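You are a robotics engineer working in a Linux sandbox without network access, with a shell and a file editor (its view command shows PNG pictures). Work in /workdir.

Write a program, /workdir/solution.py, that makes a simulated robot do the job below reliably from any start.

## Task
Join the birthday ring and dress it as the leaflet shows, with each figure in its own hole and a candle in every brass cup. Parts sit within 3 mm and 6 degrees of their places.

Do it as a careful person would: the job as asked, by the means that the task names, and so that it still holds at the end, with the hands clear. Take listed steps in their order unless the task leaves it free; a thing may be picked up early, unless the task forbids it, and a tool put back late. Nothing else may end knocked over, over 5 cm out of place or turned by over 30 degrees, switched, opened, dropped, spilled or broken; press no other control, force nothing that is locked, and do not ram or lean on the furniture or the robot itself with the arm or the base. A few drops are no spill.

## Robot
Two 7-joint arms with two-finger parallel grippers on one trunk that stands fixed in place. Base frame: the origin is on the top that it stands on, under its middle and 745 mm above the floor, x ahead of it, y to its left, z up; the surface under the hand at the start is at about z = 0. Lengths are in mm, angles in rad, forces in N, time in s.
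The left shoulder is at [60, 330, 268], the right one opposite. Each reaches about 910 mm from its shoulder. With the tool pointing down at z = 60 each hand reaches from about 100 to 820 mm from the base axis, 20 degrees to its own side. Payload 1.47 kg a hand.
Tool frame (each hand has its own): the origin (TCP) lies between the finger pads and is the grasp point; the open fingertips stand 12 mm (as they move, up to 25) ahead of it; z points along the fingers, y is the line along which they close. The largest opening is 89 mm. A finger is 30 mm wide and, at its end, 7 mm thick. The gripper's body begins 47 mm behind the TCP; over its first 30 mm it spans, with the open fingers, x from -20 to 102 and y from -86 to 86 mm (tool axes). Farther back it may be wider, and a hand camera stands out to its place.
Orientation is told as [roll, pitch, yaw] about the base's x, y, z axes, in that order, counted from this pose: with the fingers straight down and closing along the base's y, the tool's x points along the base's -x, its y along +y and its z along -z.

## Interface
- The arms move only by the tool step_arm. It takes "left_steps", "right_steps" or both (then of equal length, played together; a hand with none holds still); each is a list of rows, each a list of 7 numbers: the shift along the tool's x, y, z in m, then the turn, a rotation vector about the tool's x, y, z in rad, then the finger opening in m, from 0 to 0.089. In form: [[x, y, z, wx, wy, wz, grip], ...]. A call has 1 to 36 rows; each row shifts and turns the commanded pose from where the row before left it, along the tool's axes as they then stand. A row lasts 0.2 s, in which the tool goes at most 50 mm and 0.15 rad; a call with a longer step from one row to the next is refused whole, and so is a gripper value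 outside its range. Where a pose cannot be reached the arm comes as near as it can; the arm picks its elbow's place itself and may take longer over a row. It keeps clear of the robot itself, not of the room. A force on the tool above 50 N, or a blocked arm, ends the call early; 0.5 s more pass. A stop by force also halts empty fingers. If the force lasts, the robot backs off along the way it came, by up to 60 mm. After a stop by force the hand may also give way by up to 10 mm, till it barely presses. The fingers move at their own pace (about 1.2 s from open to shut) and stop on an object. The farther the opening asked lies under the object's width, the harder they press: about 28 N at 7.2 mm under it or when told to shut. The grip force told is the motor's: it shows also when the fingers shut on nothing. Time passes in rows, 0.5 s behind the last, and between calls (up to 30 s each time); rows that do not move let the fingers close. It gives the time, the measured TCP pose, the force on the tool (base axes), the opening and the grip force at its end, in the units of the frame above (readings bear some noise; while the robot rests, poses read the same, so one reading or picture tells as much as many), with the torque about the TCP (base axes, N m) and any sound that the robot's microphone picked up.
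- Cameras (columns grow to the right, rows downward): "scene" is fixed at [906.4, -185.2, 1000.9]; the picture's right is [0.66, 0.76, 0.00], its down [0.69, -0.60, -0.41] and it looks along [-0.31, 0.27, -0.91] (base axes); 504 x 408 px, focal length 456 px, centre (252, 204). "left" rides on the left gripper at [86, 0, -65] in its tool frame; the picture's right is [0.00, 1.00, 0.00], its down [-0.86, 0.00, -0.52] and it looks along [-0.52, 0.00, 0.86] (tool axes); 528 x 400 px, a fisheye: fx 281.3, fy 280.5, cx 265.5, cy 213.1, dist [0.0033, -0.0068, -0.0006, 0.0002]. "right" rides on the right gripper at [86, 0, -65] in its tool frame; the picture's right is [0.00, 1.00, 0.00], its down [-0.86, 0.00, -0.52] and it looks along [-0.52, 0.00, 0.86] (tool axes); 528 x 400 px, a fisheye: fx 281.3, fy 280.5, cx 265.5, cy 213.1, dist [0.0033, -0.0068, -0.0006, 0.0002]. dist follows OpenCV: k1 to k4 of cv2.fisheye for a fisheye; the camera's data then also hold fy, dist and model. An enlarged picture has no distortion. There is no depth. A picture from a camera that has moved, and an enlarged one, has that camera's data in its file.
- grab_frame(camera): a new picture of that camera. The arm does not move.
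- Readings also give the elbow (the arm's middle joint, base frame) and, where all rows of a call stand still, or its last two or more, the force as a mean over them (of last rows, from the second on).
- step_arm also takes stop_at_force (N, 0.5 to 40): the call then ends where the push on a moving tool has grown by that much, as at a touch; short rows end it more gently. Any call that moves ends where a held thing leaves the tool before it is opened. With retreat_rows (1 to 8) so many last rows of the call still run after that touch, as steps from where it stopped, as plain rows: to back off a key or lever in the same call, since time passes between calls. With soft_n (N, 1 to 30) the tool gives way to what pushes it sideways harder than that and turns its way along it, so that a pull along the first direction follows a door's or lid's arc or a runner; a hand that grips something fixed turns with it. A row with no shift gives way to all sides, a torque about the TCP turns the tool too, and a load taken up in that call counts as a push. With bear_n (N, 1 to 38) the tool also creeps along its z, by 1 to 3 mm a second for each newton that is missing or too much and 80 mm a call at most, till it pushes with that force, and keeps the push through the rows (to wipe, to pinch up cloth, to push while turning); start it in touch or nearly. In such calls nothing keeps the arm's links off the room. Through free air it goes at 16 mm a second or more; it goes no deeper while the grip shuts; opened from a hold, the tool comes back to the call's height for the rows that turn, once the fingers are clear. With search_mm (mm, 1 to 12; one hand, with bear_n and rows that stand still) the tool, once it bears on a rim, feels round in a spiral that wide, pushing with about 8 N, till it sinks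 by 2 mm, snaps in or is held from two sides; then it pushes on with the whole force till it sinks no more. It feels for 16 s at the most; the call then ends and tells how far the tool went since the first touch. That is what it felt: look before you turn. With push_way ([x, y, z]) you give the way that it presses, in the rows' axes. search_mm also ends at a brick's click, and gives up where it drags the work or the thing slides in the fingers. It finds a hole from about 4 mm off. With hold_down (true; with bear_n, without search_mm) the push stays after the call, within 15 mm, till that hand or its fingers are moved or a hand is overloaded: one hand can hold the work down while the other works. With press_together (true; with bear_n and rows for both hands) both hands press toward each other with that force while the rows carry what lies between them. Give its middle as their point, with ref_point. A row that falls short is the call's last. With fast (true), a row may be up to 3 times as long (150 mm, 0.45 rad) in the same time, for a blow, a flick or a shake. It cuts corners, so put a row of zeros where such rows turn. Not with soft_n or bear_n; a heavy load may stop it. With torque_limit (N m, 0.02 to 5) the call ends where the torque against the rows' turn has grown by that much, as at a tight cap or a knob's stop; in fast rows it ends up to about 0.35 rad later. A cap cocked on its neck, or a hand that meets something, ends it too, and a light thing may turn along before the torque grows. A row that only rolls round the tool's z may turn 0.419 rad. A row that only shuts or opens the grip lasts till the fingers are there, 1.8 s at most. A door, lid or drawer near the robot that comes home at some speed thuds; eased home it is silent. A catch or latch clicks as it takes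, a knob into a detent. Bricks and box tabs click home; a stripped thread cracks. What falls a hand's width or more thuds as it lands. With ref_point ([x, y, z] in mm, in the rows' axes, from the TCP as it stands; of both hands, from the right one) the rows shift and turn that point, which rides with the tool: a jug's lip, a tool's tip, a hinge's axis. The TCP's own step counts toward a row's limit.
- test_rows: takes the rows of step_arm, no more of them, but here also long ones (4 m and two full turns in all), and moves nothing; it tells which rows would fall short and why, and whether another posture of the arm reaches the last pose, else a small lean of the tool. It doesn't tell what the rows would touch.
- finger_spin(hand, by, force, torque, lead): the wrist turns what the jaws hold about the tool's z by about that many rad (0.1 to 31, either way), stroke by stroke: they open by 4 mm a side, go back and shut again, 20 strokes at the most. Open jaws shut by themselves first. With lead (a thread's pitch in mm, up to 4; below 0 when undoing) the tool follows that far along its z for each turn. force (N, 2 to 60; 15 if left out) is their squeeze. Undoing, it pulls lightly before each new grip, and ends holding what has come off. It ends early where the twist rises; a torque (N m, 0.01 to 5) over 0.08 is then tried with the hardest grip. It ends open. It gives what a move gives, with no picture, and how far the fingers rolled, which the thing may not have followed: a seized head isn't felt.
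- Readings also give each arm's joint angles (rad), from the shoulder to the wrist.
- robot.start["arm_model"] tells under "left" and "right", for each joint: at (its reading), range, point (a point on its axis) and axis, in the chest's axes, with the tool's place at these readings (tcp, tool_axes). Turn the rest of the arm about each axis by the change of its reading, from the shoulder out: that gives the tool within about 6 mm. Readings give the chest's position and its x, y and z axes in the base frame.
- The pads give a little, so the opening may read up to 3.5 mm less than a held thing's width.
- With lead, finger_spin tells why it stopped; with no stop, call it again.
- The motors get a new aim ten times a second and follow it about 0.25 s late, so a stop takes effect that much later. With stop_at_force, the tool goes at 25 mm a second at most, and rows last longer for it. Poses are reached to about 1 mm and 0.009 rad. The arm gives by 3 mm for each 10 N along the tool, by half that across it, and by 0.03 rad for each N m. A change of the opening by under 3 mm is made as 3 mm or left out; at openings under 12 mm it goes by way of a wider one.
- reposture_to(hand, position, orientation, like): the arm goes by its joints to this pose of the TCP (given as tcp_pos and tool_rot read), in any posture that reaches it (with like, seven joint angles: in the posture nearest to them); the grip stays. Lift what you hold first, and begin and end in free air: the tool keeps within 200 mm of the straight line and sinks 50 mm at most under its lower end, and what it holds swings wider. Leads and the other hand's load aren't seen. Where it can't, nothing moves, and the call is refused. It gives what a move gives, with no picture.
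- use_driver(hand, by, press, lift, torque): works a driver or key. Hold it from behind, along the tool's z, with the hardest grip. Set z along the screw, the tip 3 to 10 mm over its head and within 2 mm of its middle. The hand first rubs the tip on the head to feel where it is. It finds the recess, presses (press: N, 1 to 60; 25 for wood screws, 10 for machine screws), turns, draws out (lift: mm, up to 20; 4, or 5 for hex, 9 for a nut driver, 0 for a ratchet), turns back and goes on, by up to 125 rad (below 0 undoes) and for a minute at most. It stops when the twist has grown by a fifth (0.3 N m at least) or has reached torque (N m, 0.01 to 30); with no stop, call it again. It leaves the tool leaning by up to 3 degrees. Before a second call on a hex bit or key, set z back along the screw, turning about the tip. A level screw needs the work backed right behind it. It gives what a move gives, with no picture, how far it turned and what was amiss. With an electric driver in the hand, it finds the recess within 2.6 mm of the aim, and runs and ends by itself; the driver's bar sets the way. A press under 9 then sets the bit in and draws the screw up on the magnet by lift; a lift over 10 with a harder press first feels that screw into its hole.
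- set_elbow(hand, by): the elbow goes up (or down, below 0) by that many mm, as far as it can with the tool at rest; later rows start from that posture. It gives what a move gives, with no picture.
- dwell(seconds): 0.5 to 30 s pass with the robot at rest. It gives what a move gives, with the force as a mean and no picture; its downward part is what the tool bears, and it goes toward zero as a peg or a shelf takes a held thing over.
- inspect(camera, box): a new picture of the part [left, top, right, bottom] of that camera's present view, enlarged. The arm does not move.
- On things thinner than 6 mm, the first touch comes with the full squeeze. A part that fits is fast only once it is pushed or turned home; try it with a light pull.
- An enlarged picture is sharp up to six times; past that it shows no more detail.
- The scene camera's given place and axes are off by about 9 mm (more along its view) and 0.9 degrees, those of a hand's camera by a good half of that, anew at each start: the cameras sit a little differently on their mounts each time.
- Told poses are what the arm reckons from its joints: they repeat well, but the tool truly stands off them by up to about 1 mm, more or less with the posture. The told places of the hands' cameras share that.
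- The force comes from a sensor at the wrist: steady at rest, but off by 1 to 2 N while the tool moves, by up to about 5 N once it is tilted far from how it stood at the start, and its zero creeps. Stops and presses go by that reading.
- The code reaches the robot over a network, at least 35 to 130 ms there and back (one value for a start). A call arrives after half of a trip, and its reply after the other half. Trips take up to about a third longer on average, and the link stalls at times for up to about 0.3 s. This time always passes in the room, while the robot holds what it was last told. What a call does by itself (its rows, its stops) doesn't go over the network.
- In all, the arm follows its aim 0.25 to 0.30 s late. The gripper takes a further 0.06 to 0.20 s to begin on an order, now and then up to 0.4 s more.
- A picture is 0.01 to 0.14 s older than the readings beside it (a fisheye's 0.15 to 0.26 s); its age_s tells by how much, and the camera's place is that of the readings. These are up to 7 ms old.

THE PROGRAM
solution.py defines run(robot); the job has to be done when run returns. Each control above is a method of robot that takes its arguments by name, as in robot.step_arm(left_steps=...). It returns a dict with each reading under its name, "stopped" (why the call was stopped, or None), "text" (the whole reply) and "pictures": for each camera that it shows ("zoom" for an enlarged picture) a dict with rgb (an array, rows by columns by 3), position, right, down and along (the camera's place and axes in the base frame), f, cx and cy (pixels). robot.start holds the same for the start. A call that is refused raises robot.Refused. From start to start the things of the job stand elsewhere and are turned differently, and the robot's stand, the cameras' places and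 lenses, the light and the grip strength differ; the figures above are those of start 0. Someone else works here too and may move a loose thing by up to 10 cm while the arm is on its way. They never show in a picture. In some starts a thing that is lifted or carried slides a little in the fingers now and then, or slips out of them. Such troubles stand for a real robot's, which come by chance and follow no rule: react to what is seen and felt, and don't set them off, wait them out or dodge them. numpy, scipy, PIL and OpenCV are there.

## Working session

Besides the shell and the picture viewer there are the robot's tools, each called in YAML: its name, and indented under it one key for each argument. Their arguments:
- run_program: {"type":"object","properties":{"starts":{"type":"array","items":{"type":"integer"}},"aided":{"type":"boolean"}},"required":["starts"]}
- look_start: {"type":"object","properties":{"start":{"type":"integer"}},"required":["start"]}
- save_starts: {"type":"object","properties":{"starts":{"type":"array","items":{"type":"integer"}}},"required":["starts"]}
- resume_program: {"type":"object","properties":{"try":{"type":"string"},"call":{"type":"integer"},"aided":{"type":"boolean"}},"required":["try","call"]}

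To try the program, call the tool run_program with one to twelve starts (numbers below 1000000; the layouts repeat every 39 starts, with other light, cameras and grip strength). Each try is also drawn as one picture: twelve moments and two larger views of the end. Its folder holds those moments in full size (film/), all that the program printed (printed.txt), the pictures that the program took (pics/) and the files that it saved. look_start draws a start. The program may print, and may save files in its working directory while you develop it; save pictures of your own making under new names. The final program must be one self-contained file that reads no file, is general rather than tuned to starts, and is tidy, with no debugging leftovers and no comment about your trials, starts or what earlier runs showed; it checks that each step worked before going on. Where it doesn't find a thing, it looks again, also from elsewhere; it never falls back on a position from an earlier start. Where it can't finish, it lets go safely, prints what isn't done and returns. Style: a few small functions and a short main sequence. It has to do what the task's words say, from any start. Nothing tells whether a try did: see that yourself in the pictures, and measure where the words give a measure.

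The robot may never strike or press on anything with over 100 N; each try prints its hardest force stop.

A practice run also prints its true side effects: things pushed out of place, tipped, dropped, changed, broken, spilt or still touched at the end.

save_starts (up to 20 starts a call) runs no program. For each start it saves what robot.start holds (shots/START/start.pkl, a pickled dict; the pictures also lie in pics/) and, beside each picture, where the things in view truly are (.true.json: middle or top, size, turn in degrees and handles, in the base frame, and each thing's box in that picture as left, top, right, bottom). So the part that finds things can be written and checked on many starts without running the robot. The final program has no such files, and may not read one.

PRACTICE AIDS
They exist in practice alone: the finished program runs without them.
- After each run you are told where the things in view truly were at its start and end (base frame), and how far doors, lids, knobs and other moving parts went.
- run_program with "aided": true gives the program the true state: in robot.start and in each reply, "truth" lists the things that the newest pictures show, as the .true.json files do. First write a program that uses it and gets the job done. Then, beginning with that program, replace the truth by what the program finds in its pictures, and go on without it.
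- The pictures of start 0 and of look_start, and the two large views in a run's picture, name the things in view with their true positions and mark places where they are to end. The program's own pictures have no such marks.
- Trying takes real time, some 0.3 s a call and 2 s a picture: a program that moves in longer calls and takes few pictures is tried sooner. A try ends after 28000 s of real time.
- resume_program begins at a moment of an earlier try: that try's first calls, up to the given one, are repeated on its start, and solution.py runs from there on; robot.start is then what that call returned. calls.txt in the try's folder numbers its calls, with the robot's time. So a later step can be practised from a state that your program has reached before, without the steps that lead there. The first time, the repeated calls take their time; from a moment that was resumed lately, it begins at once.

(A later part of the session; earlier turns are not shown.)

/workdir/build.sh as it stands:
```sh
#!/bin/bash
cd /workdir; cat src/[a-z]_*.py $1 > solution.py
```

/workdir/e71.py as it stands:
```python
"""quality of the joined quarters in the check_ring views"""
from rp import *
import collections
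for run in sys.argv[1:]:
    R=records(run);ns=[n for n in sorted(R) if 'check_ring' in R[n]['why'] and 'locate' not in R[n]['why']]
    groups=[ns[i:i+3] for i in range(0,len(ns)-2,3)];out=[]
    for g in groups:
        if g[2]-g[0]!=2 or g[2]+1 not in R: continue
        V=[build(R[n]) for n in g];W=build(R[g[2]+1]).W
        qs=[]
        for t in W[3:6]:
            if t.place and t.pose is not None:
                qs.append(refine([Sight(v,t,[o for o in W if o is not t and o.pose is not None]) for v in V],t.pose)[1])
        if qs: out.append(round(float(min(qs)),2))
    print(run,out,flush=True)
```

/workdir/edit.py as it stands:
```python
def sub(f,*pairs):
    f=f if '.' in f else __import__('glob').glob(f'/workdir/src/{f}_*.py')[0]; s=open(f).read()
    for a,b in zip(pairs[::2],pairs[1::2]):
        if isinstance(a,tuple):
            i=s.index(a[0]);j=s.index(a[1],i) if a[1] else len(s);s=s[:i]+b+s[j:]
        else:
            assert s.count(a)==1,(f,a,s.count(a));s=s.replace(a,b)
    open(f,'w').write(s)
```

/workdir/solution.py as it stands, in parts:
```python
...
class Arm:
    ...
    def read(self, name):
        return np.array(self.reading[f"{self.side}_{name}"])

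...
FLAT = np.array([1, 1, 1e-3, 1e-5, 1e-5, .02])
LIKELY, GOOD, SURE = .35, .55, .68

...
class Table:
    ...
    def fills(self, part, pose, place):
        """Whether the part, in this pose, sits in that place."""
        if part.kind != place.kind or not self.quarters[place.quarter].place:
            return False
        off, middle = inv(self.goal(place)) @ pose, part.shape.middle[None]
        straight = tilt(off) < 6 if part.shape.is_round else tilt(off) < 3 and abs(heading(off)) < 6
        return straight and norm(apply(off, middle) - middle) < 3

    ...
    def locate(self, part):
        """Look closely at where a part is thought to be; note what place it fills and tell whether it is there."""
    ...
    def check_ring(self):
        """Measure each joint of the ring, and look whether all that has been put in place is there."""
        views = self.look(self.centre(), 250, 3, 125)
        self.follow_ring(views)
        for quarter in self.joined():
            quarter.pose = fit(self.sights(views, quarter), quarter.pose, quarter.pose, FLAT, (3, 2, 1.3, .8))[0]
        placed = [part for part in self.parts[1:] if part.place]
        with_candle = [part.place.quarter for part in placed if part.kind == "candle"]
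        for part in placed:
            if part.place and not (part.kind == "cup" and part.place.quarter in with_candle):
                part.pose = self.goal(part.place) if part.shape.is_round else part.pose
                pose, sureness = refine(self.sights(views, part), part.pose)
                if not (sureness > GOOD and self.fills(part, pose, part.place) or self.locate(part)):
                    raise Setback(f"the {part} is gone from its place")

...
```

```bash
cd /workdir && time python e71.py $(ls runs | grep -E '^(036|037)_' | grep -v -E '493|501') 025_start122 025_start135
```

```text
036_start409 [0.89, 0.89, 0.91, 0.91, 0.88, 0.92, 0.91, 0.89, 0.91, 0.89, 0.9, 0.9, 0.92, 0.89, 0.88]
036_start416 [0.91, 0.85, 0.88, 0.92, 0.89, 0.91, 0.82, 0.89, 0.86, 0.86, 0.91, 0.9, 0.9, 0.86, 0.85, 0.87, 0.91, 0.85]
037_start472 [0.85, 0.94, 0.93, 0.93, 0.92, 0.88, 0.9, 0.91, 0.9, 0.9, 0.91, 0.91, 0.91, 0.91, 0.93, 0.9]
037_start475 [0.83, 0.88, 0.89, 0.9, 0.89, 0.92, 0.92, 0.93, 0.88, 0.92, 0.9, 0.89, 0.92, 0.9]
037_start485 [0.92, 0.85, 0.91, 0.87, 0.78, 0.87, 0.88, 0.88, 0.87, 0.84, 0.79, 0.74, 0.82, 0.86, 0.83, 0.74, 0.81]
037_start487 [0.89, 0.92, 0.92, 0.9, 0.92, 0.9, 0.92, 0.91, 0.91, 0.92, 0.89, 0.89, 0.9, 0.92]
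037_start488 [0.68, 0.75, 0.93, 0.92, 0.83, 0.85, 0.87, 0.89, 0.86, 0.89, 0.85, 0.88, 0.82, 0.86, 0.89, 0.85, 0.87]
037_start490 [0.9, 0.85, 0.9, 0.9, 0.89, 0.88, 0.9, 0.9, 0.89, 0.89, 0.87, 0.84, 0.89, 0.87]
037_start495 [0.8, 0.8, 0.8, 0.84, 0.89, 0.9, 0.89, 0.81, 0.79, 0.85, 0.9, 0.9, 0.87, 0.87, 0.88, 0.89]
037_start497 [0.81, 0.85, 0.88, 0.83, 0.9, 0.9, 0.89, 0.91, 0.89, 0.9, 0.9, 0.88, 0.89, 0.88, 0.89]
037_start503 [0.92, 0.91, 0.93, 0.9, 0.92, 0.91, 0.94, 0.92, 0.92, 0.93, 0.91, 0.93, 0.92, 0.92]
037_start506 [0.92, 0.88, 0.9, 0.83, 0.92, 0.91, 0.91, 0.91, 0.89, 0.91, 0.89, 0.87, 0.86, 0.87, 0.89]
025_start122 [0.93, 0.85, 0.88, 0.83, 0.84, 0.85, 0.86, 0.91, 0.89, 0.85, 0.85, 0.81, 0.85, 0.84]
025_start135 [0.9, 0.89, 0.9, 0.89, 0.87, 0.86, 0.88, 0.87, 0.87, 0.88, 0.91, 0.88, 0.9, 0.84, 0.92]
real	1m27.077s
user	1m26.509s
sys	0m0.520s
```

```bash
cd /workdir && python - <<'EOF'
from edit import sub
sub('d','LIKELY, GOOD, SURE = .35, .55, .68','LIKELY, GOOD, SURE, CLEAR = .35, .55, .68, .77')
sub('e','''        for part in placed:
            if part.place and not''','''        enough = GOOD if any(part.shape.is_round for part in placed) else CLEAR
        for part in placed:
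            if part.place and not''',
'if not (sureness > GOOD and self.fills(part, pose, part.place) or self.locate(part)):','if not (sureness > enough and self.fills(part, pose, part.place) or self.locate(part)):')
EOF
awk 'length>120' src/*.py; ./build.sh; python -m pyflakes solution.py 2>&1 | head; python - <<'EOF'
import re,collections
s=open('/workdir/solution.py').read()
c=collections.Counter(re.findall(r'[A-Za-z_]\w*',s))
import ast
names=set()
for n in ast.walk(ast.parse(s)):
    if isinstance(n,(ast.FunctionDef,ast.ClassDef)): names.add(n.name)
    if isinstance(n,ast.Name) and isinstance(n.ctx,ast.Store): names.add(n.id)
    if isinstance(n,ast.Attribute) and isinstance(n.ctx,ast.Store): names.add(n.attr)
    if isinstance(n,ast.arg): names.add(n.arg)
print([n for n in names if c[n]==1])
EOF
wc -l solution.py; cp solution.py tmp/final_038.py; rm -rf tmp/src_038; cp -r src tmp/src_038
```

```text
python3.13: No module named pyflakes
['run', '__str__']
1418 solution.py
```

run_program:
  starts: [424]
  aided: false

```text
start 424: the program ran to its end; ended at 1723 s after 770 calls; force stops 0; side effects: none; picture: runs/038_start424/film.png
truly, at the start (base frame, mm): yellow ring quarter middle [469.0, -265.0, 19.0], turned 90.0 degrees; red ring quarter middle [589.0, -39.0, 19.0], turned 115.0 degrees; blue ring quarter middle [318.0, -333.0, 19.0], turned -30.0 degrees; brass candle cup middle [442.0, 7.0, 23.0], turned 116.0 degrees; brass candle cup middle [581.0, 230.0, 23.0], turned -132.0 degrees; brass candle cup middle [598.0, 164.0, 23.0], turned 111.0 degrees; brass candle cup middle [542.0, 290.0, 23.0], turned -85.0 degrees; birthday candle middle [370.0, 94.0, 49.0], turned 90.0 degrees; birthday candle middle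 [370.0, 148.0, 49.0], turned 90.0 degrees; birthday candle middle [370.0, 202.0, 49.0], turned 90.0 degrees; birthday candle middle [370.0, 256.0, 49.0], turned 90.0 degrees; turned toadstool figure middle [550.0, 350.0, 29.0], turned -169.0 degrees; turned fir figure middle [403.0, -159.0, 44.0], turned -25.0 degrees; turned acorn figure middle [603.0, 317.0, 39.0], turned 11.0 degrees; turned gnome figure middle [405.0, 331.0, 36.0], turned 9.0 degrees; green ring quarter middle [375.0, -50.0, 19.0], turned 90.0 degrees
truly, at the end (base frame, mm): yellow ring quarter middle [444.0, -119.0, 19.0], turned 180.0 degrees; red ring quarter middle [515.0, -48.0, 19.0], turned -90.0 degrees; blue ring quarter middle [444.0, 22.0, 19.0], turned 0.0 degrees; brass candle cup middle [371.0, -18.0, 31.0], turned 82.0 degrees; brass candle cup middle [518.0, -79.0, 31.0], turned -173.0 degrees; brass candle cup middle [414.0, -121.0, 31.0], turned 59.0 degrees; brass candle cup middle [475.0, 25.0, 31.0], turned -112.0 degrees; birthday candle middle [371.0, -18.0, 71.0], turned 79.0 degrees; birthday candle middle [414.0, -121.0, 71.0], turned 38.0 degrees; birthday candle middle [518.0, -79.0, 71.0], turned 28.0 degrees; birthday candle middle [475.0, 25.0, 71.0], turned 115.0 degrees; turned toadstool figure middle [372.0, -78.0, 46.0], turned 104.0 degrees; turned fir figure middle [475.0, -122.0, 52.0], turned 0.0 degrees; turned acorn figure middle [517.0, -18.0, 47.0], turned -50.0 degrees; turned gnome figure middle [414.0, 25.0, 53.0], turned -16.0 degrees
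```

View /workdir/runs/038_start424/film.png

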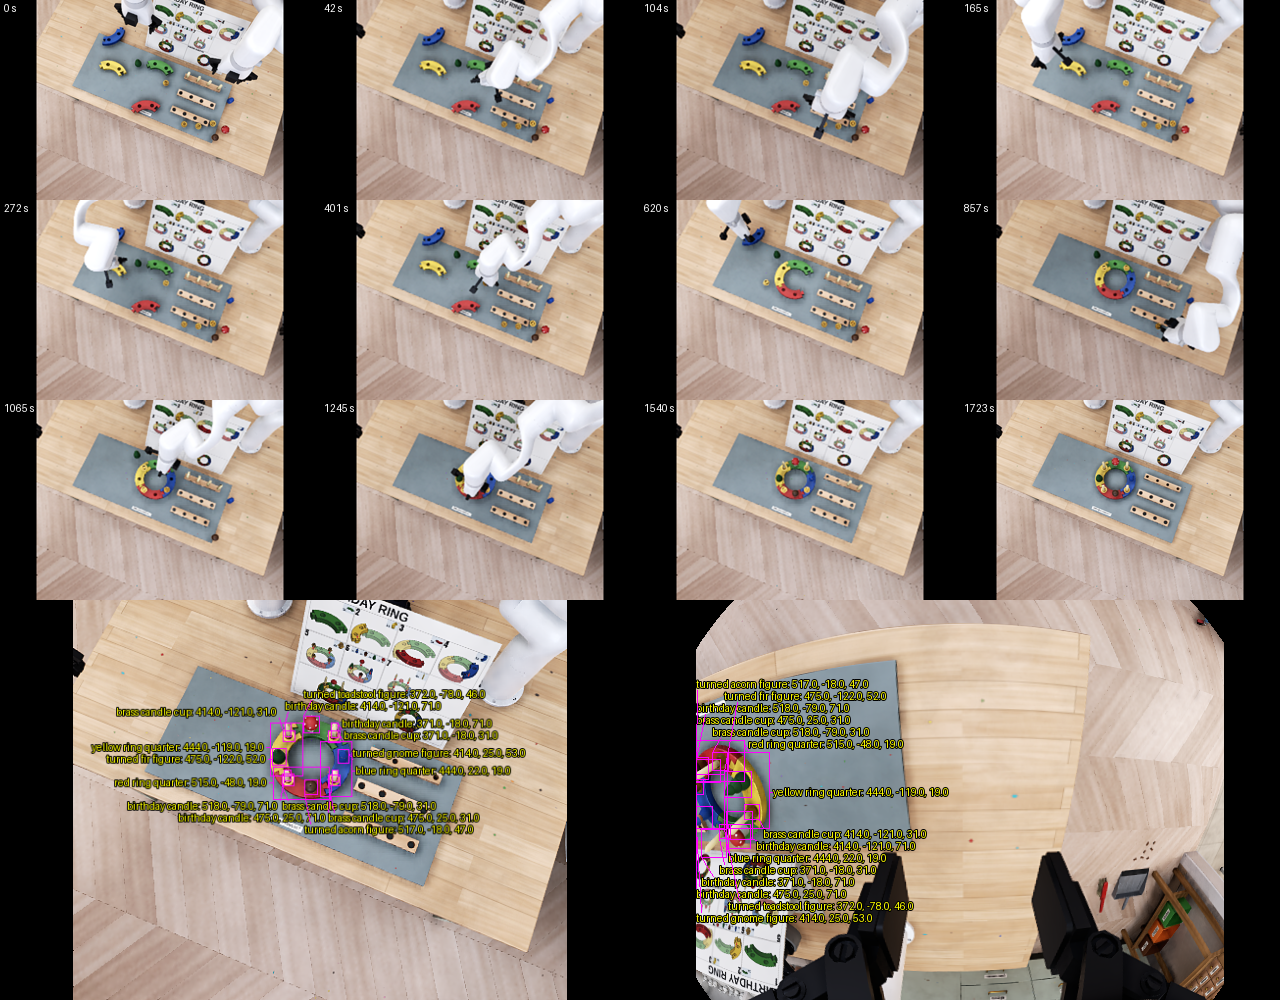

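```bash
cd /workdir && cat runs/038_start424/printed.txt; ls runs/038_start424
```

```text
calls.txt
film
film.png
pics
printed.txt
solution.py
```

run_program:
  starts: [425,426,427,428,429,430,431,432,433,434,435,436]
  aided: false

```text
start 425: the program ran to its end; ended at 1718 s after 736 calls; force stops 0; side effects: none; picture: runs/039_start425/film.png
truly, at the start (base frame, mm): yellow ring quarter middle [656.0, -42.0, 19.0], turned -13.0 degrees; red ring quarter middle [556.0, -325.0, 19.0], turned -113.0 degrees; blue ring quarter middle [424.0, -265.0, 19.0], turned 90.0 degrees; brass candle cup middle [663.0, 198.0, 23.0], turned -113.0 degrees; brass candle cup middle [600.0, 148.0, 25.0], turned 90.0 degrees; brass candle cup middle [537.0, 335.0, 14.0], turned -25.0 degrees; brass candle cup middle [478.0, 314.0, 23.0], turned 74.0 degrees; birthday candle middle [420.0, 94.0, 49.0], turned 90.0 degrees; birthday candle middle [420.0, 148.0, 49.0], turned 90.0 degrees; birthday candle middle [420.0, 202.0, 49.0], turned 90.0 degrees; birthday candle middle [420.0, 256.0, 49.0], turned 90.0 degrees; turned toadstool figure middle [644.0, 291.0, 38.0], turned -164.0 degrees; turned fir figure middle [653.0, -145.0, 44.0], turned -42.0 degrees; turned acorn figure middle [465.0, 174.0, 39.0], turned -52.0 degrees; turned gnome figure middle [573.0, 199.0, 29.0], turned -57.0 degrees; birthday ring leaflet middle [240.0, -36.0, 133.0], turned 86.0 degrees
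truly, at the end (base frame, mm): yellow ring quarter middle [493.0, -119.0, 19.0], turned 179.0 degrees; red ring quarter middle [564.0, -48.0, 19.0], turned -91.0 degrees; blue ring quarter middle [495.0, 22.0, 19.0], turned -1.0 degrees; brass candle cup middle [462.0, -121.0, 31.0], turned -168.0 degrees; brass candle cup middle [421.0, -17.0, 31.0], turned 38.0 degrees; brass candle cup middle [525.0, 24.0, 31.0], turned -84.0 degrees; brass candle cup middle [567.0, -79.0, 31.0], turned 45.0 degrees; birthday candle middle [421.0, -17.0, 71.0], turned 74.0 degrees; birthday candle middle [462.0, -121.0, 71.0], turned 53.0 degrees; birthday candle middle [567.0, -79.0, 71.0], turned 36.0 degrees; birthday candle middle [525.0, 24.0, 71.0], turned 54.0 degrees; turned toadstool figure middle [420.0, -77.0, 46.0], turned 116.0 degrees; turned fir figure middle [523.0, -121.0, 52.0], turned -53.0 degrees; turned acorn figure middle [567.0, -18.0, 47.0], turned -81.0 degrees; turned gnome figure middle [465.0, 26.0, 53.0], turned -48.0 degrees

start 426: the program ran to its end; ended at 1832 s after 780 calls; force stops 0; side effects: none; picture: runs/039_start426/film.png
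truly, at the start (base frame, mm): yellow ring quarter middle [519.0, -315.0, 19.0], turned 90.0 degrees; red ring quarter middle [638.0, -287.0, 19.0], turned 113.0 degrees; blue ring quarter middle [428.0, -354.0, 19.0], turned -93.0 degrees; brass candle cup middle [672.0, 35.0, 23.0], turned -134.0 degrees; brass candle cup middle [480.0, 165.0, 23.0], turned 4.0 degrees; brass candle cup middle [544.0, 285.0, 14.0], turned -69.0 degrees; brass candle cup middle [648.0, 197.0, 23.0], turned 101.0 degrees; birthday candle middle [420.0, 44.0, 49.0], turned 90.0 degrees; birthday candle middle [420.0, 98.0, 49.0], turned 90.0 degrees; birthday candle middle [420.0, 152.0, 49.0], turned 90.0 degrees; birthday candle middle [420.0, 206.0, 49.0], turned 90.0 degrees; turned toadstool figure middle [557.0, 228.0, 38.0], turned 42.0 degrees; turned fir figure middle [373.0, 238.0, 44.0], turned -176.0 degrees; turned acorn figure middle [623.0, 268.0, 39.0], turned 39.0 degrees; turned gnome figure middle [464.0, 279.0, 36.0], turned -170.0 degrees; birthday ring leaflet middle [235.0, -141.0, 133.0], turned 87.0 degrees
truly, at the end (base frame, mm): yellow ring quarter middle [496.0, -167.0, 19.0], turned -180.0 degrees; red ring quarter middle [566.0, -97.0, 19.0], turned -90.0 degrees; blue ring quarter middle [494.0, -28.0, 19.0], turned 0.0 degrees; brass candle cup middle [465.0, -170.0, 31.0], turned 180.0 degrees; brass candle cup middle [422.0, -67.0, 31.0], turned -23.0 degrees; brass candle cup middle [524.0, -25.0, 31.0], turned -113.0 degrees; brass candle cup middle [569.0, -127.0, 31.0], turned 54.0 degrees; birthday candle middle [422.0, -67.0, 71.0], turned 74.0 degrees; birthday candle middle [465.0, -170.0, 71.0], turned 63.0 degrees; birthday candle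 middle [569.0, -127.0, 71.0], turned 45.0 degrees; birthday candle middle [524.0, -25.0, 71.0], turned 49.0 degrees; turned toadstool figure middle [423.0, -128.0, 46.0], turned -19.0 degrees; turned fir figure middle [526.0, -170.0, 52.0], turned 113.0 degrees; turned acorn figure middle [568.0, -66.0, 47.0], turned -7.0 degrees; turned gnome figure middle [464.0, -25.0, 53.0], turned 156.0 degrees

start 427: the program ran to its end; ended at 1970 s after 846 calls; force stops 0; side effects: none; picture: runs/039_start427/film.png
truly, at the start (base frame, mm): yellow ring quarter middle [519.0, -265.0, 19.0], turned 90.0 degrees; red ring quarter middle [639.0, -297.0, 19.0], turned 153.0 degrees; blue ring quarter middle [430.0, -307.0, 19.0], turned -76.0 degrees; brass candle cup middle [485.0, -48.0, 23.0], turned 103.0 degrees; brass candle cup middle [561.0, 151.0, 23.0], turned 176.0 degrees; brass candle cup middle [434.0, 334.0, 13.0], turned -52.0 degrees; brass candle cup middle [651.0, 269.0, 23.0], turned 12.0 degrees; birthday candle middle [420.0, 94.0, 49.0], turned 90.0 degrees; birthday candle middle [420.0, 148.0, 49.0], turned 90.0 degrees; birthday candle middle [420.0, 202.0, 49.0], turned 90.0 degrees; birthday candle middle [420.0, 256.0, 49.0], turned 90.0 degrees; turned toadstool figure middle [552.0, 203.0, 38.0], turned -73.0 degrees; turned fir figure middle [581.0, 27.0, 44.0], turned -128.0 degrees; turned acorn figure middle [520.0, 353.0, 30.0], turned 84.0 degrees; turned gnome figure middle [462.0, 160.0, 45.0], turned 23.0 degrees; birthday ring leaflet middle [244.0, -38.0, 133.0], turned 88.0 degrees
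truly, at the end (base frame, mm): yellow ring quarter middle [497.0, -120.0, 19.0], turned -180.0 degrees; red ring quarter middle [567.0, -49.0, 19.0], turned -90.0 degrees; blue ring quarter middle [496.0, 21.0, 19.0], turned 0.0 degrees; brass candle cup middle [423.0, -19.0, 31.0], turned 96.0 degrees; brass candle cup middle [467.0, -123.0, 31.0], turned 128.0 degrees; brass candle cup middle [527.0, 23.0, 31.0], turned -37.0 degrees; brass candle cup middle [570.0, -80.0, 31.0], turned -37.0 degrees; birthday candle middle [423.0, -19.0, 71.0], turned 79.0 degrees; birthday candle middle [467.0, -123.0, 71.0], turned 44.0 degrees; birthday candle middle [570.0, -80.0, 71.0], turned 41.0 degrees; birthday candle middle [527.0, 23.0, 71.0], turned 50.0 degrees; turned toadstool figure middle [423.0, -80.0, 46.0], turned -119.0 degrees; turned fir figure middle [527.0, -123.0, 52.0], turned -132.0 degrees; turned acorn figure middle [570.0, -19.0, 47.0], turned 47.0 degrees; turned gnome figure middle [466.0, 24.0, 53.0], turned -5.0 degrees
Setback: the left hand did not get there: it fell short.
Setback: the left hand did not get there: it fell short.

start 428: the program ran to its end; ended at 2664 s after 986 calls; force stops 0; side effects: none; picture: runs/039_start428/film.png
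truly, at the start (base frame, mm): yellow ring quarter middle [604.0, -308.0, 19.0], turned -112.0 degrees; red ring quarter middle [634.0, -108.0, 18.0], turned -109.0 degrees; blue ring quarter middle [386.0, -267.0, 19.0], turned 14.0 degrees; brass candle cup middle [488.0, 52.0, 23.0], turned 153.0 degrees; brass candle cup middle [550.0, 198.0, 25.0], turned 90.0 degrees; brass candle cup middle [414.0, 302.0, 23.0], turned -104.0 degrees; brass candle cup middle [524.0, 254.0, 24.0], turned 154.0 degrees; birthday candle middle [370.0, 144.0, 49.0], turned 90.0 degrees; birthday candle middle [370.0, 198.0, 49.0], turned 90.0 degrees; birthday candle middle [370.0, 252.0, 49.0], turned 90.0 degrees; birthday candle middle [370.0, 306.0, 49.0], turned 90.0 degrees; turned toadstool figure middle [460.0, 252.0, 40.0], turned 90.0 degrees; turned fir figure middle [614.0, 256.0, 44.0], turned -135.0 degrees; turned acorn figure middle [545.0, 361.0, 39.0], turned 126.0 degrees; turned gnome figure middle [473.0, 430.0, 12.0], turned 88.0 degrees; green ring quarter middle [375.0, 0.0, 19.0], turned 90.0 degrees
truly, at the end (base frame, mm): yellow ring quarter middle [445.0, -70.0, 19.0], turned 179.0 degrees; red ring quarter middle [515.0, 0.0, 19.0], turned -90.0 degrees; blue ring quarter middle [445.0, 71.0, 19.0], turned -1.0 degrees; brass candle cup middle [372.0, 30.0, 31.0], turned 158.0 degrees; brass candle cup middle [415.0, -73.0, 31.0], turned 36.0 degrees; brass candle cup middle [596.0, -21.0, 22.0], turned -165.0 degrees; brass candle cup middle [517.0, -31.0, 31.0], turned 128.0 degrees; birthday candle middle [370.0, 144.0, 49.0], turned 90.0 degrees; birthday candle middle [370.0, 198.0, 49.0], turned 90.0 degrees; birthday candle middle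 [370.0, 252.0, 49.0], turned 90.0 degrees; birthday candle middle [370.0, 306.0, 49.0], turned 90.0 degrees; turned toadstool figure middle [460.0, 252.0, 40.0], turned 90.0 degrees; turned fir figure middle [614.0, 256.0, 44.0], turned -135.0 degrees; turned acorn figure middle [545.0, 361.0, 39.0], turned 127.0 degrees; turned gnome figure middle [473.0, 430.0, 12.0], turned 88.0 degrees
Setback: the cup has slipped.
Setback: the cup is not where it was.
Setback: the cup is not where it was.
Setback: the cup is not where it was.
Setback: the cup is not where it was.
Setback: the cup is not where it was.
Setback: the cup is not where it was.
Setback: the cup is not where it was.
Setback: the cup is not where it was.
Not done: the cup at the blue quarter.
Not done: the toadstool at the green quarter.
Not done: the fir at the yellow quarter.
Not done: the acorn at the red quarter.
Not done: the gnome at the blue quarter.
Not done: the candle at the green quarter.
Not done: the candle at the yellow quarter.
Not done: the candle at the red quarter.
Not done: the candle at the blue quarter.

start 429: the program ran to its end; ended at 1831 s after 825 calls; force stops 0; side effects: none; picture: runs/039_start429/film.png
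truly, at the start (base frame, mm): yellow ring quarter middle [519.0, -265.0, 19.0], turned 90.0 degrees; red ring quarter middle [637.0, -156.0, 19.0], turned -149.0 degrees; blue ring quarter middle [424.0, -265.0, 19.0], turned 90.0 degrees; brass candle cup middle [666.0, 254.0, 23.0], turned 33.0 degrees; brass candle cup middle [448.0, 301.0, 23.0], turned 177.0 degrees; brass candle cup middle [477.0, 195.0, 23.0], turned 135.0 degrees; brass candle cup middle [512.0, 309.0, 23.0], turned -33.0 degrees; birthday candle middle [420.0, 94.0, 49.0], turned 90.0 degrees; birthday candle middle [420.0, 148.0, 49.0], turned 90.0 degrees; birthday candle middle [420.0, 202.0, 49.0], turned 90.0 degrees; birthday candle middle [420.0, 256.0, 49.0], turned 90.0 degrees; turned toadstool figure middle [560.0, 200.0, 31.0], turned -143.0 degrees; turned fir figure middle [519.0, 32.0, 44.0], turned 47.0 degrees; turned acorn figure middle [598.0, 345.0, 30.0], turned -127.0 degrees; turned gnome figure middle [646.0, 157.0, 45.0], turned -55.0 degrees; birthday ring leaflet middle [228.0, -48.0, 133.0], turned 97.0 degrees
truly, at the end (base frame, mm): yellow ring quarter middle [496.0, -119.0, 19.0], turned -180.0 degrees; red ring quarter middle [566.0, -47.0, 19.0], turned -89.0 degrees; blue ring quarter middle [494.0, 22.0, 19.0], turned 1.0 degrees; brass candle cup middle [569.0, -78.0, 31.0], turned -5.0 degrees; brass candle cup middle [465.0, -122.0, 31.0], turned 159.0 degrees; brass candle cup middle [422.0, -19.0, 31.0], turned 121.0 degrees; brass candle cup middle [525.0, 25.0, 31.0], turned -50.0 degrees; birthday candle middle [423.0, -19.0, 71.0], turned 81.0 degrees; birthday candle middle [465.0, -122.0, 71.0], turned 72.0 degrees; birthday candle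 middle [569.0, -78.0, 71.0], turned 37.0 degrees; birthday candle middle [525.0, 25.0, 71.0], turned 67.0 degrees; turned toadstool figure middle [423.0, -79.0, 46.0], turned -74.0 degrees; turned fir figure middle [526.0, -121.0, 52.0], turned 27.0 degrees; turned acorn figure middle [569.0, -17.0, 47.0], turned 178.0 degrees; turned gnome figure middle [464.0, 25.0, 53.0], turned -89.0 degrees
Setback: the cup has slipped.

start 430: the program ran to its end; ended at 1634 s after 695 calls; force stops 0; side effects: none; picture: runs/039_start430/film.png
truly, at the start (base frame, mm): yellow ring quarter middle [469.0, -215.0, 19.0], turned 90.0 degrees; red ring quarter middle [600.0, -296.0, 19.0], turned 125.0 degrees; blue ring quarter middle [374.0, -215.0, 19.0], turned 90.0 degrees; brass candle cup middle [626.0, -170.0, 23.0], turned 0.0 degrees; brass candle cup middle [508.0, 249.0, 23.0], turned 101.0 degrees; brass candle cup middle [511.0, 382.0, 14.0], turned 93.0 degrees; brass candle cup middle [409.0, 395.0, 13.0], turned 38.0 degrees; birthday candle middle [370.0, 144.0, 49.0], turned 90.0 degrees; birthday candle middle [370.0, 198.0, 49.0], turned 90.0 degrees; birthday candle middle [370.0, 252.0, 49.0], turned 90.0 degrees; birthday candle middle [370.0, 306.0, 49.0], turned 90.0 degrees; turned toadstool figure middle [460.0, 252.0, 40.0], turned 90.0 degrees; turned fir figure middle [627.0, 70.0, 44.0], turned -101.0 degrees; turned acorn figure middle [427.0, 314.0, 39.0], turned 157.0 degrees; turned gnome figure middle [487.0, 330.0, 45.0], turned 100.0 degrees; green ring quarter middle [375.0, 0.0, 19.0], turned 90.0 degrees
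truly, at the end (base frame, mm): yellow ring quarter middle [446.0, -68.0, 19.0], turned -179.0 degrees; red ring quarter middle [516.0, 3.0, 19.0], turned -89.0 degrees; blue ring quarter middle [443.0, 73.0, 19.0], turned 1.0 degrees; brass candle cup middle [415.0, -72.0, 31.0], turned 12.0 degrees; brass candle cup middle [371.0, 32.0, 31.0], turned 68.0 degrees; brass candle cup middle [519.0, -28.0, 31.0], turned 30.0 degrees; brass candle cup middle [474.0, 76.0, 31.0], turned 52.0 degrees; birthday candle middle [371.0, 32.0, 71.0], turned 91.0 degrees; birthday candle middle [415.0, -72.0, 71.0], turned 45.0 degrees; birthday candle middle [519.0, -28.0, 71.0], turned 120.0 degrees; birthday candle middle [474.0, 76.0, 71.0], turned 113.0 degrees; turned toadstool figure middle [372.0, -28.0, 46.0], turned 66.0 degrees; turned fir figure middle [476.0, -71.0, 52.0], turned -130.0 degrees; turned acorn figure middle [518.0, 33.0, 47.0], turned 127.0 degrees; turned gnome figure middle [413.0, 76.0, 53.0], turned 62.0 degrees

start 431: the program ran to its end; ended at 1806 s after 784 calls; force stops 0; side effects: none; picture: runs/039_start431/film.png
truly, at the start (base frame, mm): yellow ring quarter middle [519.0, -215.0, 19.0], turned 90.0 degrees; red ring quarter middle [693.0, -235.0, 17.0], turned 83.0 degrees; blue ring quarter middle [424.0, -215.0, 19.0], turned 90.0 degrees; brass candle cup middle [486.0, -111.0, 23.0], turned 83.0 degrees; brass candle cup middle [459.0, 207.0, 23.0], turned -124.0 degrees; brass candle cup middle [643.0, 366.0, 23.0], turned 91.0 degrees; brass candle cup middle [503.0, 382.0, 14.0], turned 0.0 degrees; birthday candle middle [420.0, 144.0, 49.0], turned 90.0 degrees; birthday candle middle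 [420.0, 198.0, 49.0], turned 90.0 degrees; birthday candle middle [420.0, 252.0, 49.0], turned 90.0 degrees; birthday candle middle [420.0, 306.0, 49.0], turned 90.0 degrees; turned toadstool figure middle [627.0, 261.0, 38.0], turned -72.0 degrees; turned fir figure middle [361.0, 239.0, 35.0], turned -96.0 degrees; turned acorn figure middle [467.0, 333.0, 39.0], turned -174.0 degrees; turned gnome figure middle [589.0, 360.0, 45.0], turned 20.0 degrees; birthday ring leaflet middle [229.0, -2.0, 133.0], turned 91.0 degrees
truly, at the end (base frame, mm): yellow ring quarter middle [495.0, -69.0, 19.0], turned 179.0 degrees; red ring quarter middle [566.0, 1.0, 19.0], turned -90.0 degrees; blue ring quarter middle [495.0, 72.0, 19.0], turned -1.0 degrees; brass candle cup middle [464.0, -72.0, 31.0], turned 83.0 degrees; brass candle cup middle [422.0, 33.0, 31.0], turned -133.0 degrees; brass candle cup middle [568.0, -29.0, 31.0], turned 29.0 degrees; brass candle cup middle [526.0, 75.0, 31.0], turned -36.0 degrees; birthday candle middle [422.0, 33.0, 71.0], turned 88.0 degrees; birthday candle middle [464.0, -72.0, 71.0], turned 78.0 degrees; birthday candle middle [568.0, -29.0, 71.0], turned 47.0 degrees; birthday candle middle [526.0, 75.0, 71.0], turned 55.0 degrees; turned toadstool figure middle [422.0, -27.0, 46.0], turned -129.0 degrees; turned fir figure middle [525.0, -72.0, 52.0], turned -154.0 degrees; turned acorn figure middle [569.0, 31.0, 47.0], turned 142.0 degrees; turned gnome figure middle [465.0, 76.0, 53.0], turned -38.0 degrees
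Setback: the red quarter has slipped.

start 432: the program ran to its end; ended at 1614 s after 681 calls; force stops 0; side effects: none; picture: runs/039_start432/film.png
truly, at the start (base frame, mm): yellow ring quarter middle [579.0, -245.0, 19.0], turned -68.0 degrees; red ring quarter middle [661.0, -81.0, 19.0], turned -51.0 degrees; blue ring quarter middle [424.0, -215.0, 19.0], turned 90.0 degrees; brass candle cup middle [688.0, 205.0, 14.0], turned -90.0 degrees; brass candle cup middle [571.0, 215.0, 24.0], turned 4.0 degrees; brass candle cup middle [517.0, 383.0, 14.0], turned -86.0 degrees; brass candle cup middle [584.0, 352.0, 23.0], turned -31.0 degrees; birthday candle middle [420.0, 144.0, 49.0], turned 90.0 degrees; birthday candle middle [420.0, 198.0, 49.0], turned 90.0 degrees; birthday candle middle [420.0, 252.0, 49.0], turned 90.0 degrees; birthday candle middle [420.0, 306.0, 49.0], turned 90.0 degrees; turned toadstool figure middle [636.0, 325.0, 38.0], turned 87.0 degrees; turned fir figure middle [544.0, 128.0, 44.0], turned -175.0 degrees; turned acorn figure middle [480.0, 313.0, 39.0], turned 73.0 degrees; turned gnome figure middle [453.0, 232.0, 45.0], turned 102.0 degrees; birthday ring leaflet middle [245.0, -12.0, 133.0], turned 92.0 degrees
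truly, at the end (base frame, mm): yellow ring quarter middle [496.0, -71.0, 19.0], turned 180.0 degrees; red ring quarter middle [567.0, 0.0, 19.0], turned -90.0 degrees; blue ring quarter middle [495.0, 71.0, 19.0], turned 0.0 degrees; brass candle cup middle [466.0, -73.0, 31.0], turned -158.0 degrees; brass candle cup middle [422.0, 32.0, 31.0], turned -32.0 degrees; brass candle cup middle [526.0, 73.0, 31.0], turned -144.0 degrees; brass candle cup middle [569.0, -31.0, 31.0], turned -82.0 degrees; birthday candle middle [422.0, 32.0, 71.0], turned 73.0 degrees; birthday candle middle [466.0, -73.0, 71.0], turned 43.0 degrees; birthday candle middle [569.0, -31.0, 71.0], turned 45.0 degrees; birthday candle middle [525.0, 73.0, 71.0], turned 59.0 degrees; turned toadstool figure middle [422.0, -29.0, 46.0], turned 11.0 degrees; turned fir figure middle [526.0, -74.0, 52.0], turned 157.0 degrees; turned acorn figure middle [569.0, 30.0, 47.0], turned 36.0 degrees; turned gnome figure middle [465.0, 74.0, 53.0], turned 78.0 degrees

start 433: the program ran to its end; ended at 2290 s after 932 calls; force stops 0; side effects: none; picture: runs/039_start433/film.png
truly, at the start (base frame, mm): yellow ring quarter middle [618.0, -384.0, 19.0], turned 105.0 degrees; red ring quarter middle [734.0, -362.0, 18.0], turned -92.0 degrees; blue ring quarter middle [474.0, -365.0, 19.0], turned 90.0 degrees; brass candle cup middle [676.0, -60.0, 23.0], turned 7.0 degrees; brass candle cup middle [625.0, 116.0, 24.0], turned 1.0 degrees; brass candle cup middle [560.0, 243.0, 14.0], turned -40.0 degrees; brass candle cup middle [702.0, 57.0, 23.0], turned -105.0 degrees; birthday candle middle [470.0, -6.0, 49.0], turned 90.0 degrees; birthday candle middle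 [470.0, 48.0, 49.0], turned 90.0 degrees; birthday candle middle [470.0, 102.0, 49.0], turned 90.0 degrees; birthday candle middle [470.0, 156.0, 49.0], turned 90.0 degrees; turned toadstool figure middle [560.0, 102.0, 40.0], turned 90.0 degrees; turned fir figure middle [489.0, -256.0, 44.0], turned 156.0 degrees; turned acorn figure middle [497.0, 209.0, 39.0], turned -178.0 degrees; turned gnome figure middle [733.0, 167.0, 17.0], turned -123.0 degrees; birthday ring leaflet middle [287.0, -168.0, 133.0], turned 87.0 degrees
truly, at the end (base frame, mm): yellow ring quarter middle [547.0, -221.0, 19.0], turned -180.0 degrees; red ring quarter middle [617.0, -150.0, 19.0], turned -89.0 degrees; blue ring quarter middle [544.0, -79.0, 19.0], turned 0.0 degrees; brass candle cup middle [471.0, -121.0, 31.0], turned 30.0 degrees; brass candle cup middle [620.0, -180.0, 31.0], turned -53.0 degrees; brass candle cup middle [575.0, -77.0, 31.0], turned -69.0 degrees; brass candle cup middle [516.0, -223.0, 31.0], turned -126.0 degrees; birthday candle middle [471.0, -121.0, 71.0], turned 65.0 degrees; birthday candle middle [516.0, -223.0, 71.0], turned 57.0 degrees; birthday candle middle [620.0, -179.0, 71.0], turned 41.0 degrees; birthday candle middle [575.0, -77.0, 71.0], turned 46.0 degrees; turned toadstool figure middle [473.0, -180.0, 46.0], turned 51.0 degrees; turned fir figure middle [577.0, -223.0, 52.0], turned 119.0 degrees; turned acorn figure middle [619.0, -120.0, 47.0], turned -97.0 degrees; turned gnome figure middle [515.0, -77.0, 53.0], turned -130.0 degrees
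Setback: the cup is not where it was.
Setback: the cup is not where it was.

start 434: the program ran to its end; ended at 1644 s after 704 calls; force stops 0; side effects: none; picture: runs/039_start434/film.png
truly, at the start (base frame, mm): yellow ring quarter middle [567.0, -303.0, 19.0], turned 88.0 degrees; red ring quarter middle [694.0, -189.0, 19.0], turned -37.0 degrees; blue ring quarter middle [432.0, -185.0, 19.0], turned -97.0 degrees; brass candle cup middle [728.0, 11.0, 23.0], turned 172.0 degrees; brass candle cup middle [650.0, 198.0, 25.0], turned 90.0 degrees; brass candle cup middle [514.0, 224.0, 23.0], turned -67.0 degrees; brass candle cup middle [596.0, 340.0, 23.0], turned 52.0 degrees; birthday candle middle [470.0, 144.0, 49.0], turned 90.0 degrees; birthday candle middle [470.0, 198.0, 49.0], turned 90.0 degrees; birthday candle middle [470.0, 252.0, 49.0], turned 90.0 degrees; birthday candle middle [470.0, 306.0, 49.0], turned 90.0 degrees; turned toadstool figure middle [627.0, 401.0, 29.0], turned 171.0 degrees; turned fir figure middle [711.0, -84.0, 44.0], turned 87.0 degrees; turned acorn figure middle [515.0, 386.0, 30.0], turned -147.0 degrees; turned gnome figure middle [591.0, 222.0, 45.0], turned -166.0 degrees; birthday ring leaflet middle [285.0, 0.0, 133.0], turned 90.0 degrees
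truly, at the end (base frame, mm): yellow ring quarter middle [545.0, -71.0, 19.0], turned 179.0 degrees; red ring quarter middle [617.0, -1.0, 19.0], turned -90.0 degrees; blue ring quarter middle [547.0, 70.0, 19.0], turned -1.0 degrees; brass candle cup middle [515.0, -74.0, 31.0], turned 112.0 degrees; brass candle cup middle [619.0, -31.0, 31.0], turned 66.0 degrees; brass candle cup middle [473.0, 30.0, 31.0], turned -82.0 degrees; brass candle cup middle [577.0, 72.0, 31.0], turned 10.0 degrees; birthday candle middle [474.0, 30.0, 71.0], turned 71.0 degrees; birthday candle middle [515.0, -74.0, 71.0], turned 49.0 degrees; birthday candle middle [619.0, -31.0, 71.0], turned 42.0 degrees; birthday candle middle [577.0, 73.0, 71.0], turned 52.0 degrees; turned toadstool figure middle [472.0, -30.0, 46.0], turned 97.0 degrees; turned fir figure middle [576.0, -74.0, 52.0], turned 64.0 degrees; turned acorn figure middle [620.0, 29.0, 47.0], turned -171.0 degrees; turned gnome figure middle [517.0, 72.0, 53.0], turned 173.0 degrees

start 435: the program ran to its end; ended at 1696 s after 723 calls; force stops 0; side effects: none; picture: runs/039_start435/film.png
truly, at the start (base frame, mm): yellow ring quarter middle [561.0, -293.0, 19.0], turned -83.0 degrees; red ring quarter middle [654.0, -165.0, 19.0], turned 10.0 degrees; blue ring quarter middle [654.0, -298.0, 19.0], turned -83.0 degrees; brass candle cup middle [498.0, 34.0, 23.0], turned 53.0 degrees; brass candle cup middle [447.0, 295.0, 23.0], turned 158.0 degrees; brass candle cup middle [625.0, 270.0, 24.0], turned 36.0 degrees; brass candle cup middle [601.0, 339.0, 14.0], turned -151.0 degrees; birthday candle middle [420.0, 94.0, 49.0], turned 90.0 degrees; birthday candle middle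 [420.0, 148.0, 49.0], turned 90.0 degrees; birthday candle middle [420.0, 202.0, 49.0], turned 90.0 degrees; birthday candle middle [420.0, 256.0, 49.0], turned 90.0 degrees; turned toadstool figure middle [539.0, 200.0, 38.0], turned 157.0 degrees; turned fir figure middle [674.0, 217.0, 44.0], turned 105.0 degrees; turned acorn figure middle [543.0, 354.0, 30.0], turned -63.0 degrees; turned gnome figure middle [480.0, 159.0, 45.0], turned 68.0 degrees; green ring quarter middle [425.0, -50.0, 19.0], turned 90.0 degrees
truly, at the end (base frame, mm): yellow ring quarter middle [496.0, -119.0, 19.0], turned 180.0 degrees; red ring quarter middle [566.0, -48.0, 19.0], turned -90.0 degrees; blue ring quarter middle [496.0, 22.0, 19.0], turned 0.0 degrees; brass candle cup middle [422.0, -18.0, 31.0], turned 102.0 degrees; brass candle cup middle [465.0, -121.0, 31.0], turned 132.0 degrees; brass candle cup middle [568.0, -78.0, 31.0], turned -21.0 degrees; brass candle cup middle [526.0, 25.0, 31.0], turned 161.0 degrees; birthday candle middle [423.0, -18.0, 71.0], turned 87.0 degrees; birthday candle middle [465.0, -120.0, 71.0], turned 40.0 degrees; birthday candle middle [568.0, -78.0, 71.0], turned 36.0 degrees; birthday candle middle [525.0, 25.0, 71.0], turned 61.0 degrees; turned toadstool figure middle [423.0, -78.0, 46.0], turned 111.0 degrees; turned fir figure middle [526.0, -121.0, 52.0], turned 39.0 degrees; turned acorn figure middle [568.0, -18.0, 47.0], turned -108.0 degrees; turned gnome figure middle [466.0, 25.0, 53.0], turned 60.0 degrees

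start 436: the program ran to its end; ended at 1832 s after 773 calls; force stops 0; side effects: none; picture: runs/039_start436/film.png
truly, at the start (base frame, mm): yellow ring quarter middle [579.0, -303.0, 19.0], turned 97.0 degrees; red ring quarter middle [721.0, -24.0, 19.0], turned -125.0 degrees; blue ring quarter middle [436.0, -242.0, 19.0], turned -99.0 degrees; brass candle cup middle [744.0, 133.0, 13.0], turned 81.0 degrees; brass candle cup middle [699.0, 247.0, 23.0], turned 71.0 degrees; brass candle cup middle [681.0, 303.0, 23.0], turned 100.0 degrees; brass candle cup middle [570.0, 332.0, 24.0], turned 168.0 degrees; birthday candle middle [470.0, 144.0, 49.0], turned 90.0 degrees; birthday candle middle [470.0, 198.0, 49.0], turned 90.0 degrees; birthday candle middle [470.0, 252.0, 49.0], turned 90.0 degrees; birthday candle middle [470.0, 306.0, 49.0], turned 90.0 degrees; turned toadstool figure middle [486.0, 364.0, 38.0], turned -27.0 degrees; turned fir figure middle [624.0, 91.0, 23.0], turned 46.0 degrees; turned acorn figure middle [633.0, 378.0, 30.0], turned 58.0 degrees; turned gnome figure middle [566.0, 403.0, 36.0], turned -76.0 degrees; birthday ring leaflet middle [285.0, 0.0, 133.0], turned 90.0 degrees
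truly, at the end (base frame, mm): yellow ring quarter middle [543.0, -74.0, 19.0], turned 180.0 degrees; red ring quarter middle [614.0, -5.0, 19.0], turned -91.0 degrees; blue ring quarter middle [545.0, 66.0, 19.0], turned -1.0 degrees; brass candle cup middle [471.0, 26.0, 31.0], turned 40.0 degrees; brass candle cup middle [512.0, -77.0, 31.0], turned 17.0 degrees; brass candle cup middle [616.0, -35.0, 31.0], turned 36.0 degrees; brass candle cup middle [575.0, 69.0, 31.0], turned 127.0 degrees; birthday candle middle [471.0, 26.0, 71.0], turned 76.0 degrees; birthday candle middle [512.0, -77.0, 71.0], turned 44.0 degrees; birthday candle middle [616.0, -35.0, 71.0], turned 40.0 degrees; birthday candle middle [575.0, 69.0, 71.0], turned 50.0 degrees; turned toadstool figure middle [470.0, -34.0, 46.0], turned -62.0 degrees; turned fir figure middle [573.0, -77.0, 52.0], turned -129.0 degrees; turned acorn figure middle [617.0, 25.0, 47.0], turned 1.0 degrees; turned gnome figure middle [515.0, 69.0, 53.0], turned -139.0 degrees
```

```bash
cd /workdir && cmp solution.py tmp/final_038.py && echo same; ls runs/039_start428/pics | wc -l; ls runs/039_start428/pics | tail -30; tail -60 runs/039_start428/calls.txt | cut -c1-200
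```

```text
same
576
950_left.json
950_left.png
953_left.json
953_left.png
958_zoom.json
958_zoom.png
961_zoom.json
961_zoom.png
965_zoom.json
965_zoom.png
968_zoom.json
968_zoom.png
971_zoom.json
971_zoom.png
975_zoom.json
975_zoom.png
981_zoom.json
981_zoom.png
986_left.json
986_left.png
989_right.json
989_right.png
992_right.json
992_right.png
994_right.json
994_right.png
997_right.json
997_right.png
999_right.json
999_right.png
927 2492.0 s step_arm
928 2492.1 s grab_frame
929 2507.3 s step_arm
930 2507.4 s grab_frame
931 2513.0 s step_arm
932 2513.1 s grab_frame
933 2521.5 s step_arm
934 2527.7 s step_arm
935 2527.7 s grab_frame
936 2530.4 s step_arm
937 2530.5 s grab_frame
938 2536.1 s step_arm
939 2536.2 s grab_frame
940 2541.1 s step_arm
941 2541.2 s grab_frame
942 2543.8 s reposture_to
943 2545.3 s reposture_to
944 2549.0 s step_arm
945 2549.1 s grab_frame
946 2557.3 s step_arm
947 2557.3 s grab_frame
948 2565.5 s step_arm
949 2571.1 s step_arm
950 2571.3 s grab_frame
951 2574.5 s step_arm
952 2574.6 s grab_frame
953 2582.0 s step_arm
954 2582.1 s grab_frame
955 2586.5 s step_arm
956 2586.6 s grab_frame
957 2590.9 s reposture_to
958 2593.1 s reposture_to
959 2597.8 s step_arm
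960 2598.6 s step_arm
961 2598.7 s inspect
962 2605.9 s step_arm
963 2606.7 s step_arm
964 2606.8 s inspect
965 2615.4 s step_arm
966 2621.4 s step_arm
967 2622.2 s step_arm
968 2622.3 s inspect
969 2629.8 s step_arm
970 2630.6 s step_arm
971 2630.7 s inspect
972 2636.3 s step_arm
973 2637.1 s step_arm
974 2637.2 s inspect
975 2642.1 s step_arm
976 2642.8 s step_arm
977 2642.9 s inspect
978 2647.5 s step_arm
979 2649.6 s reposture_to
980 2651.9 s reposture_to
981 2657.1 s step_arm
982 2657.8 s step_arm
983 2657.9 s inspect
984 2659.8 s step_arm
985 2662.4 s reposture_to
986 2664.2 s reposture_to
```

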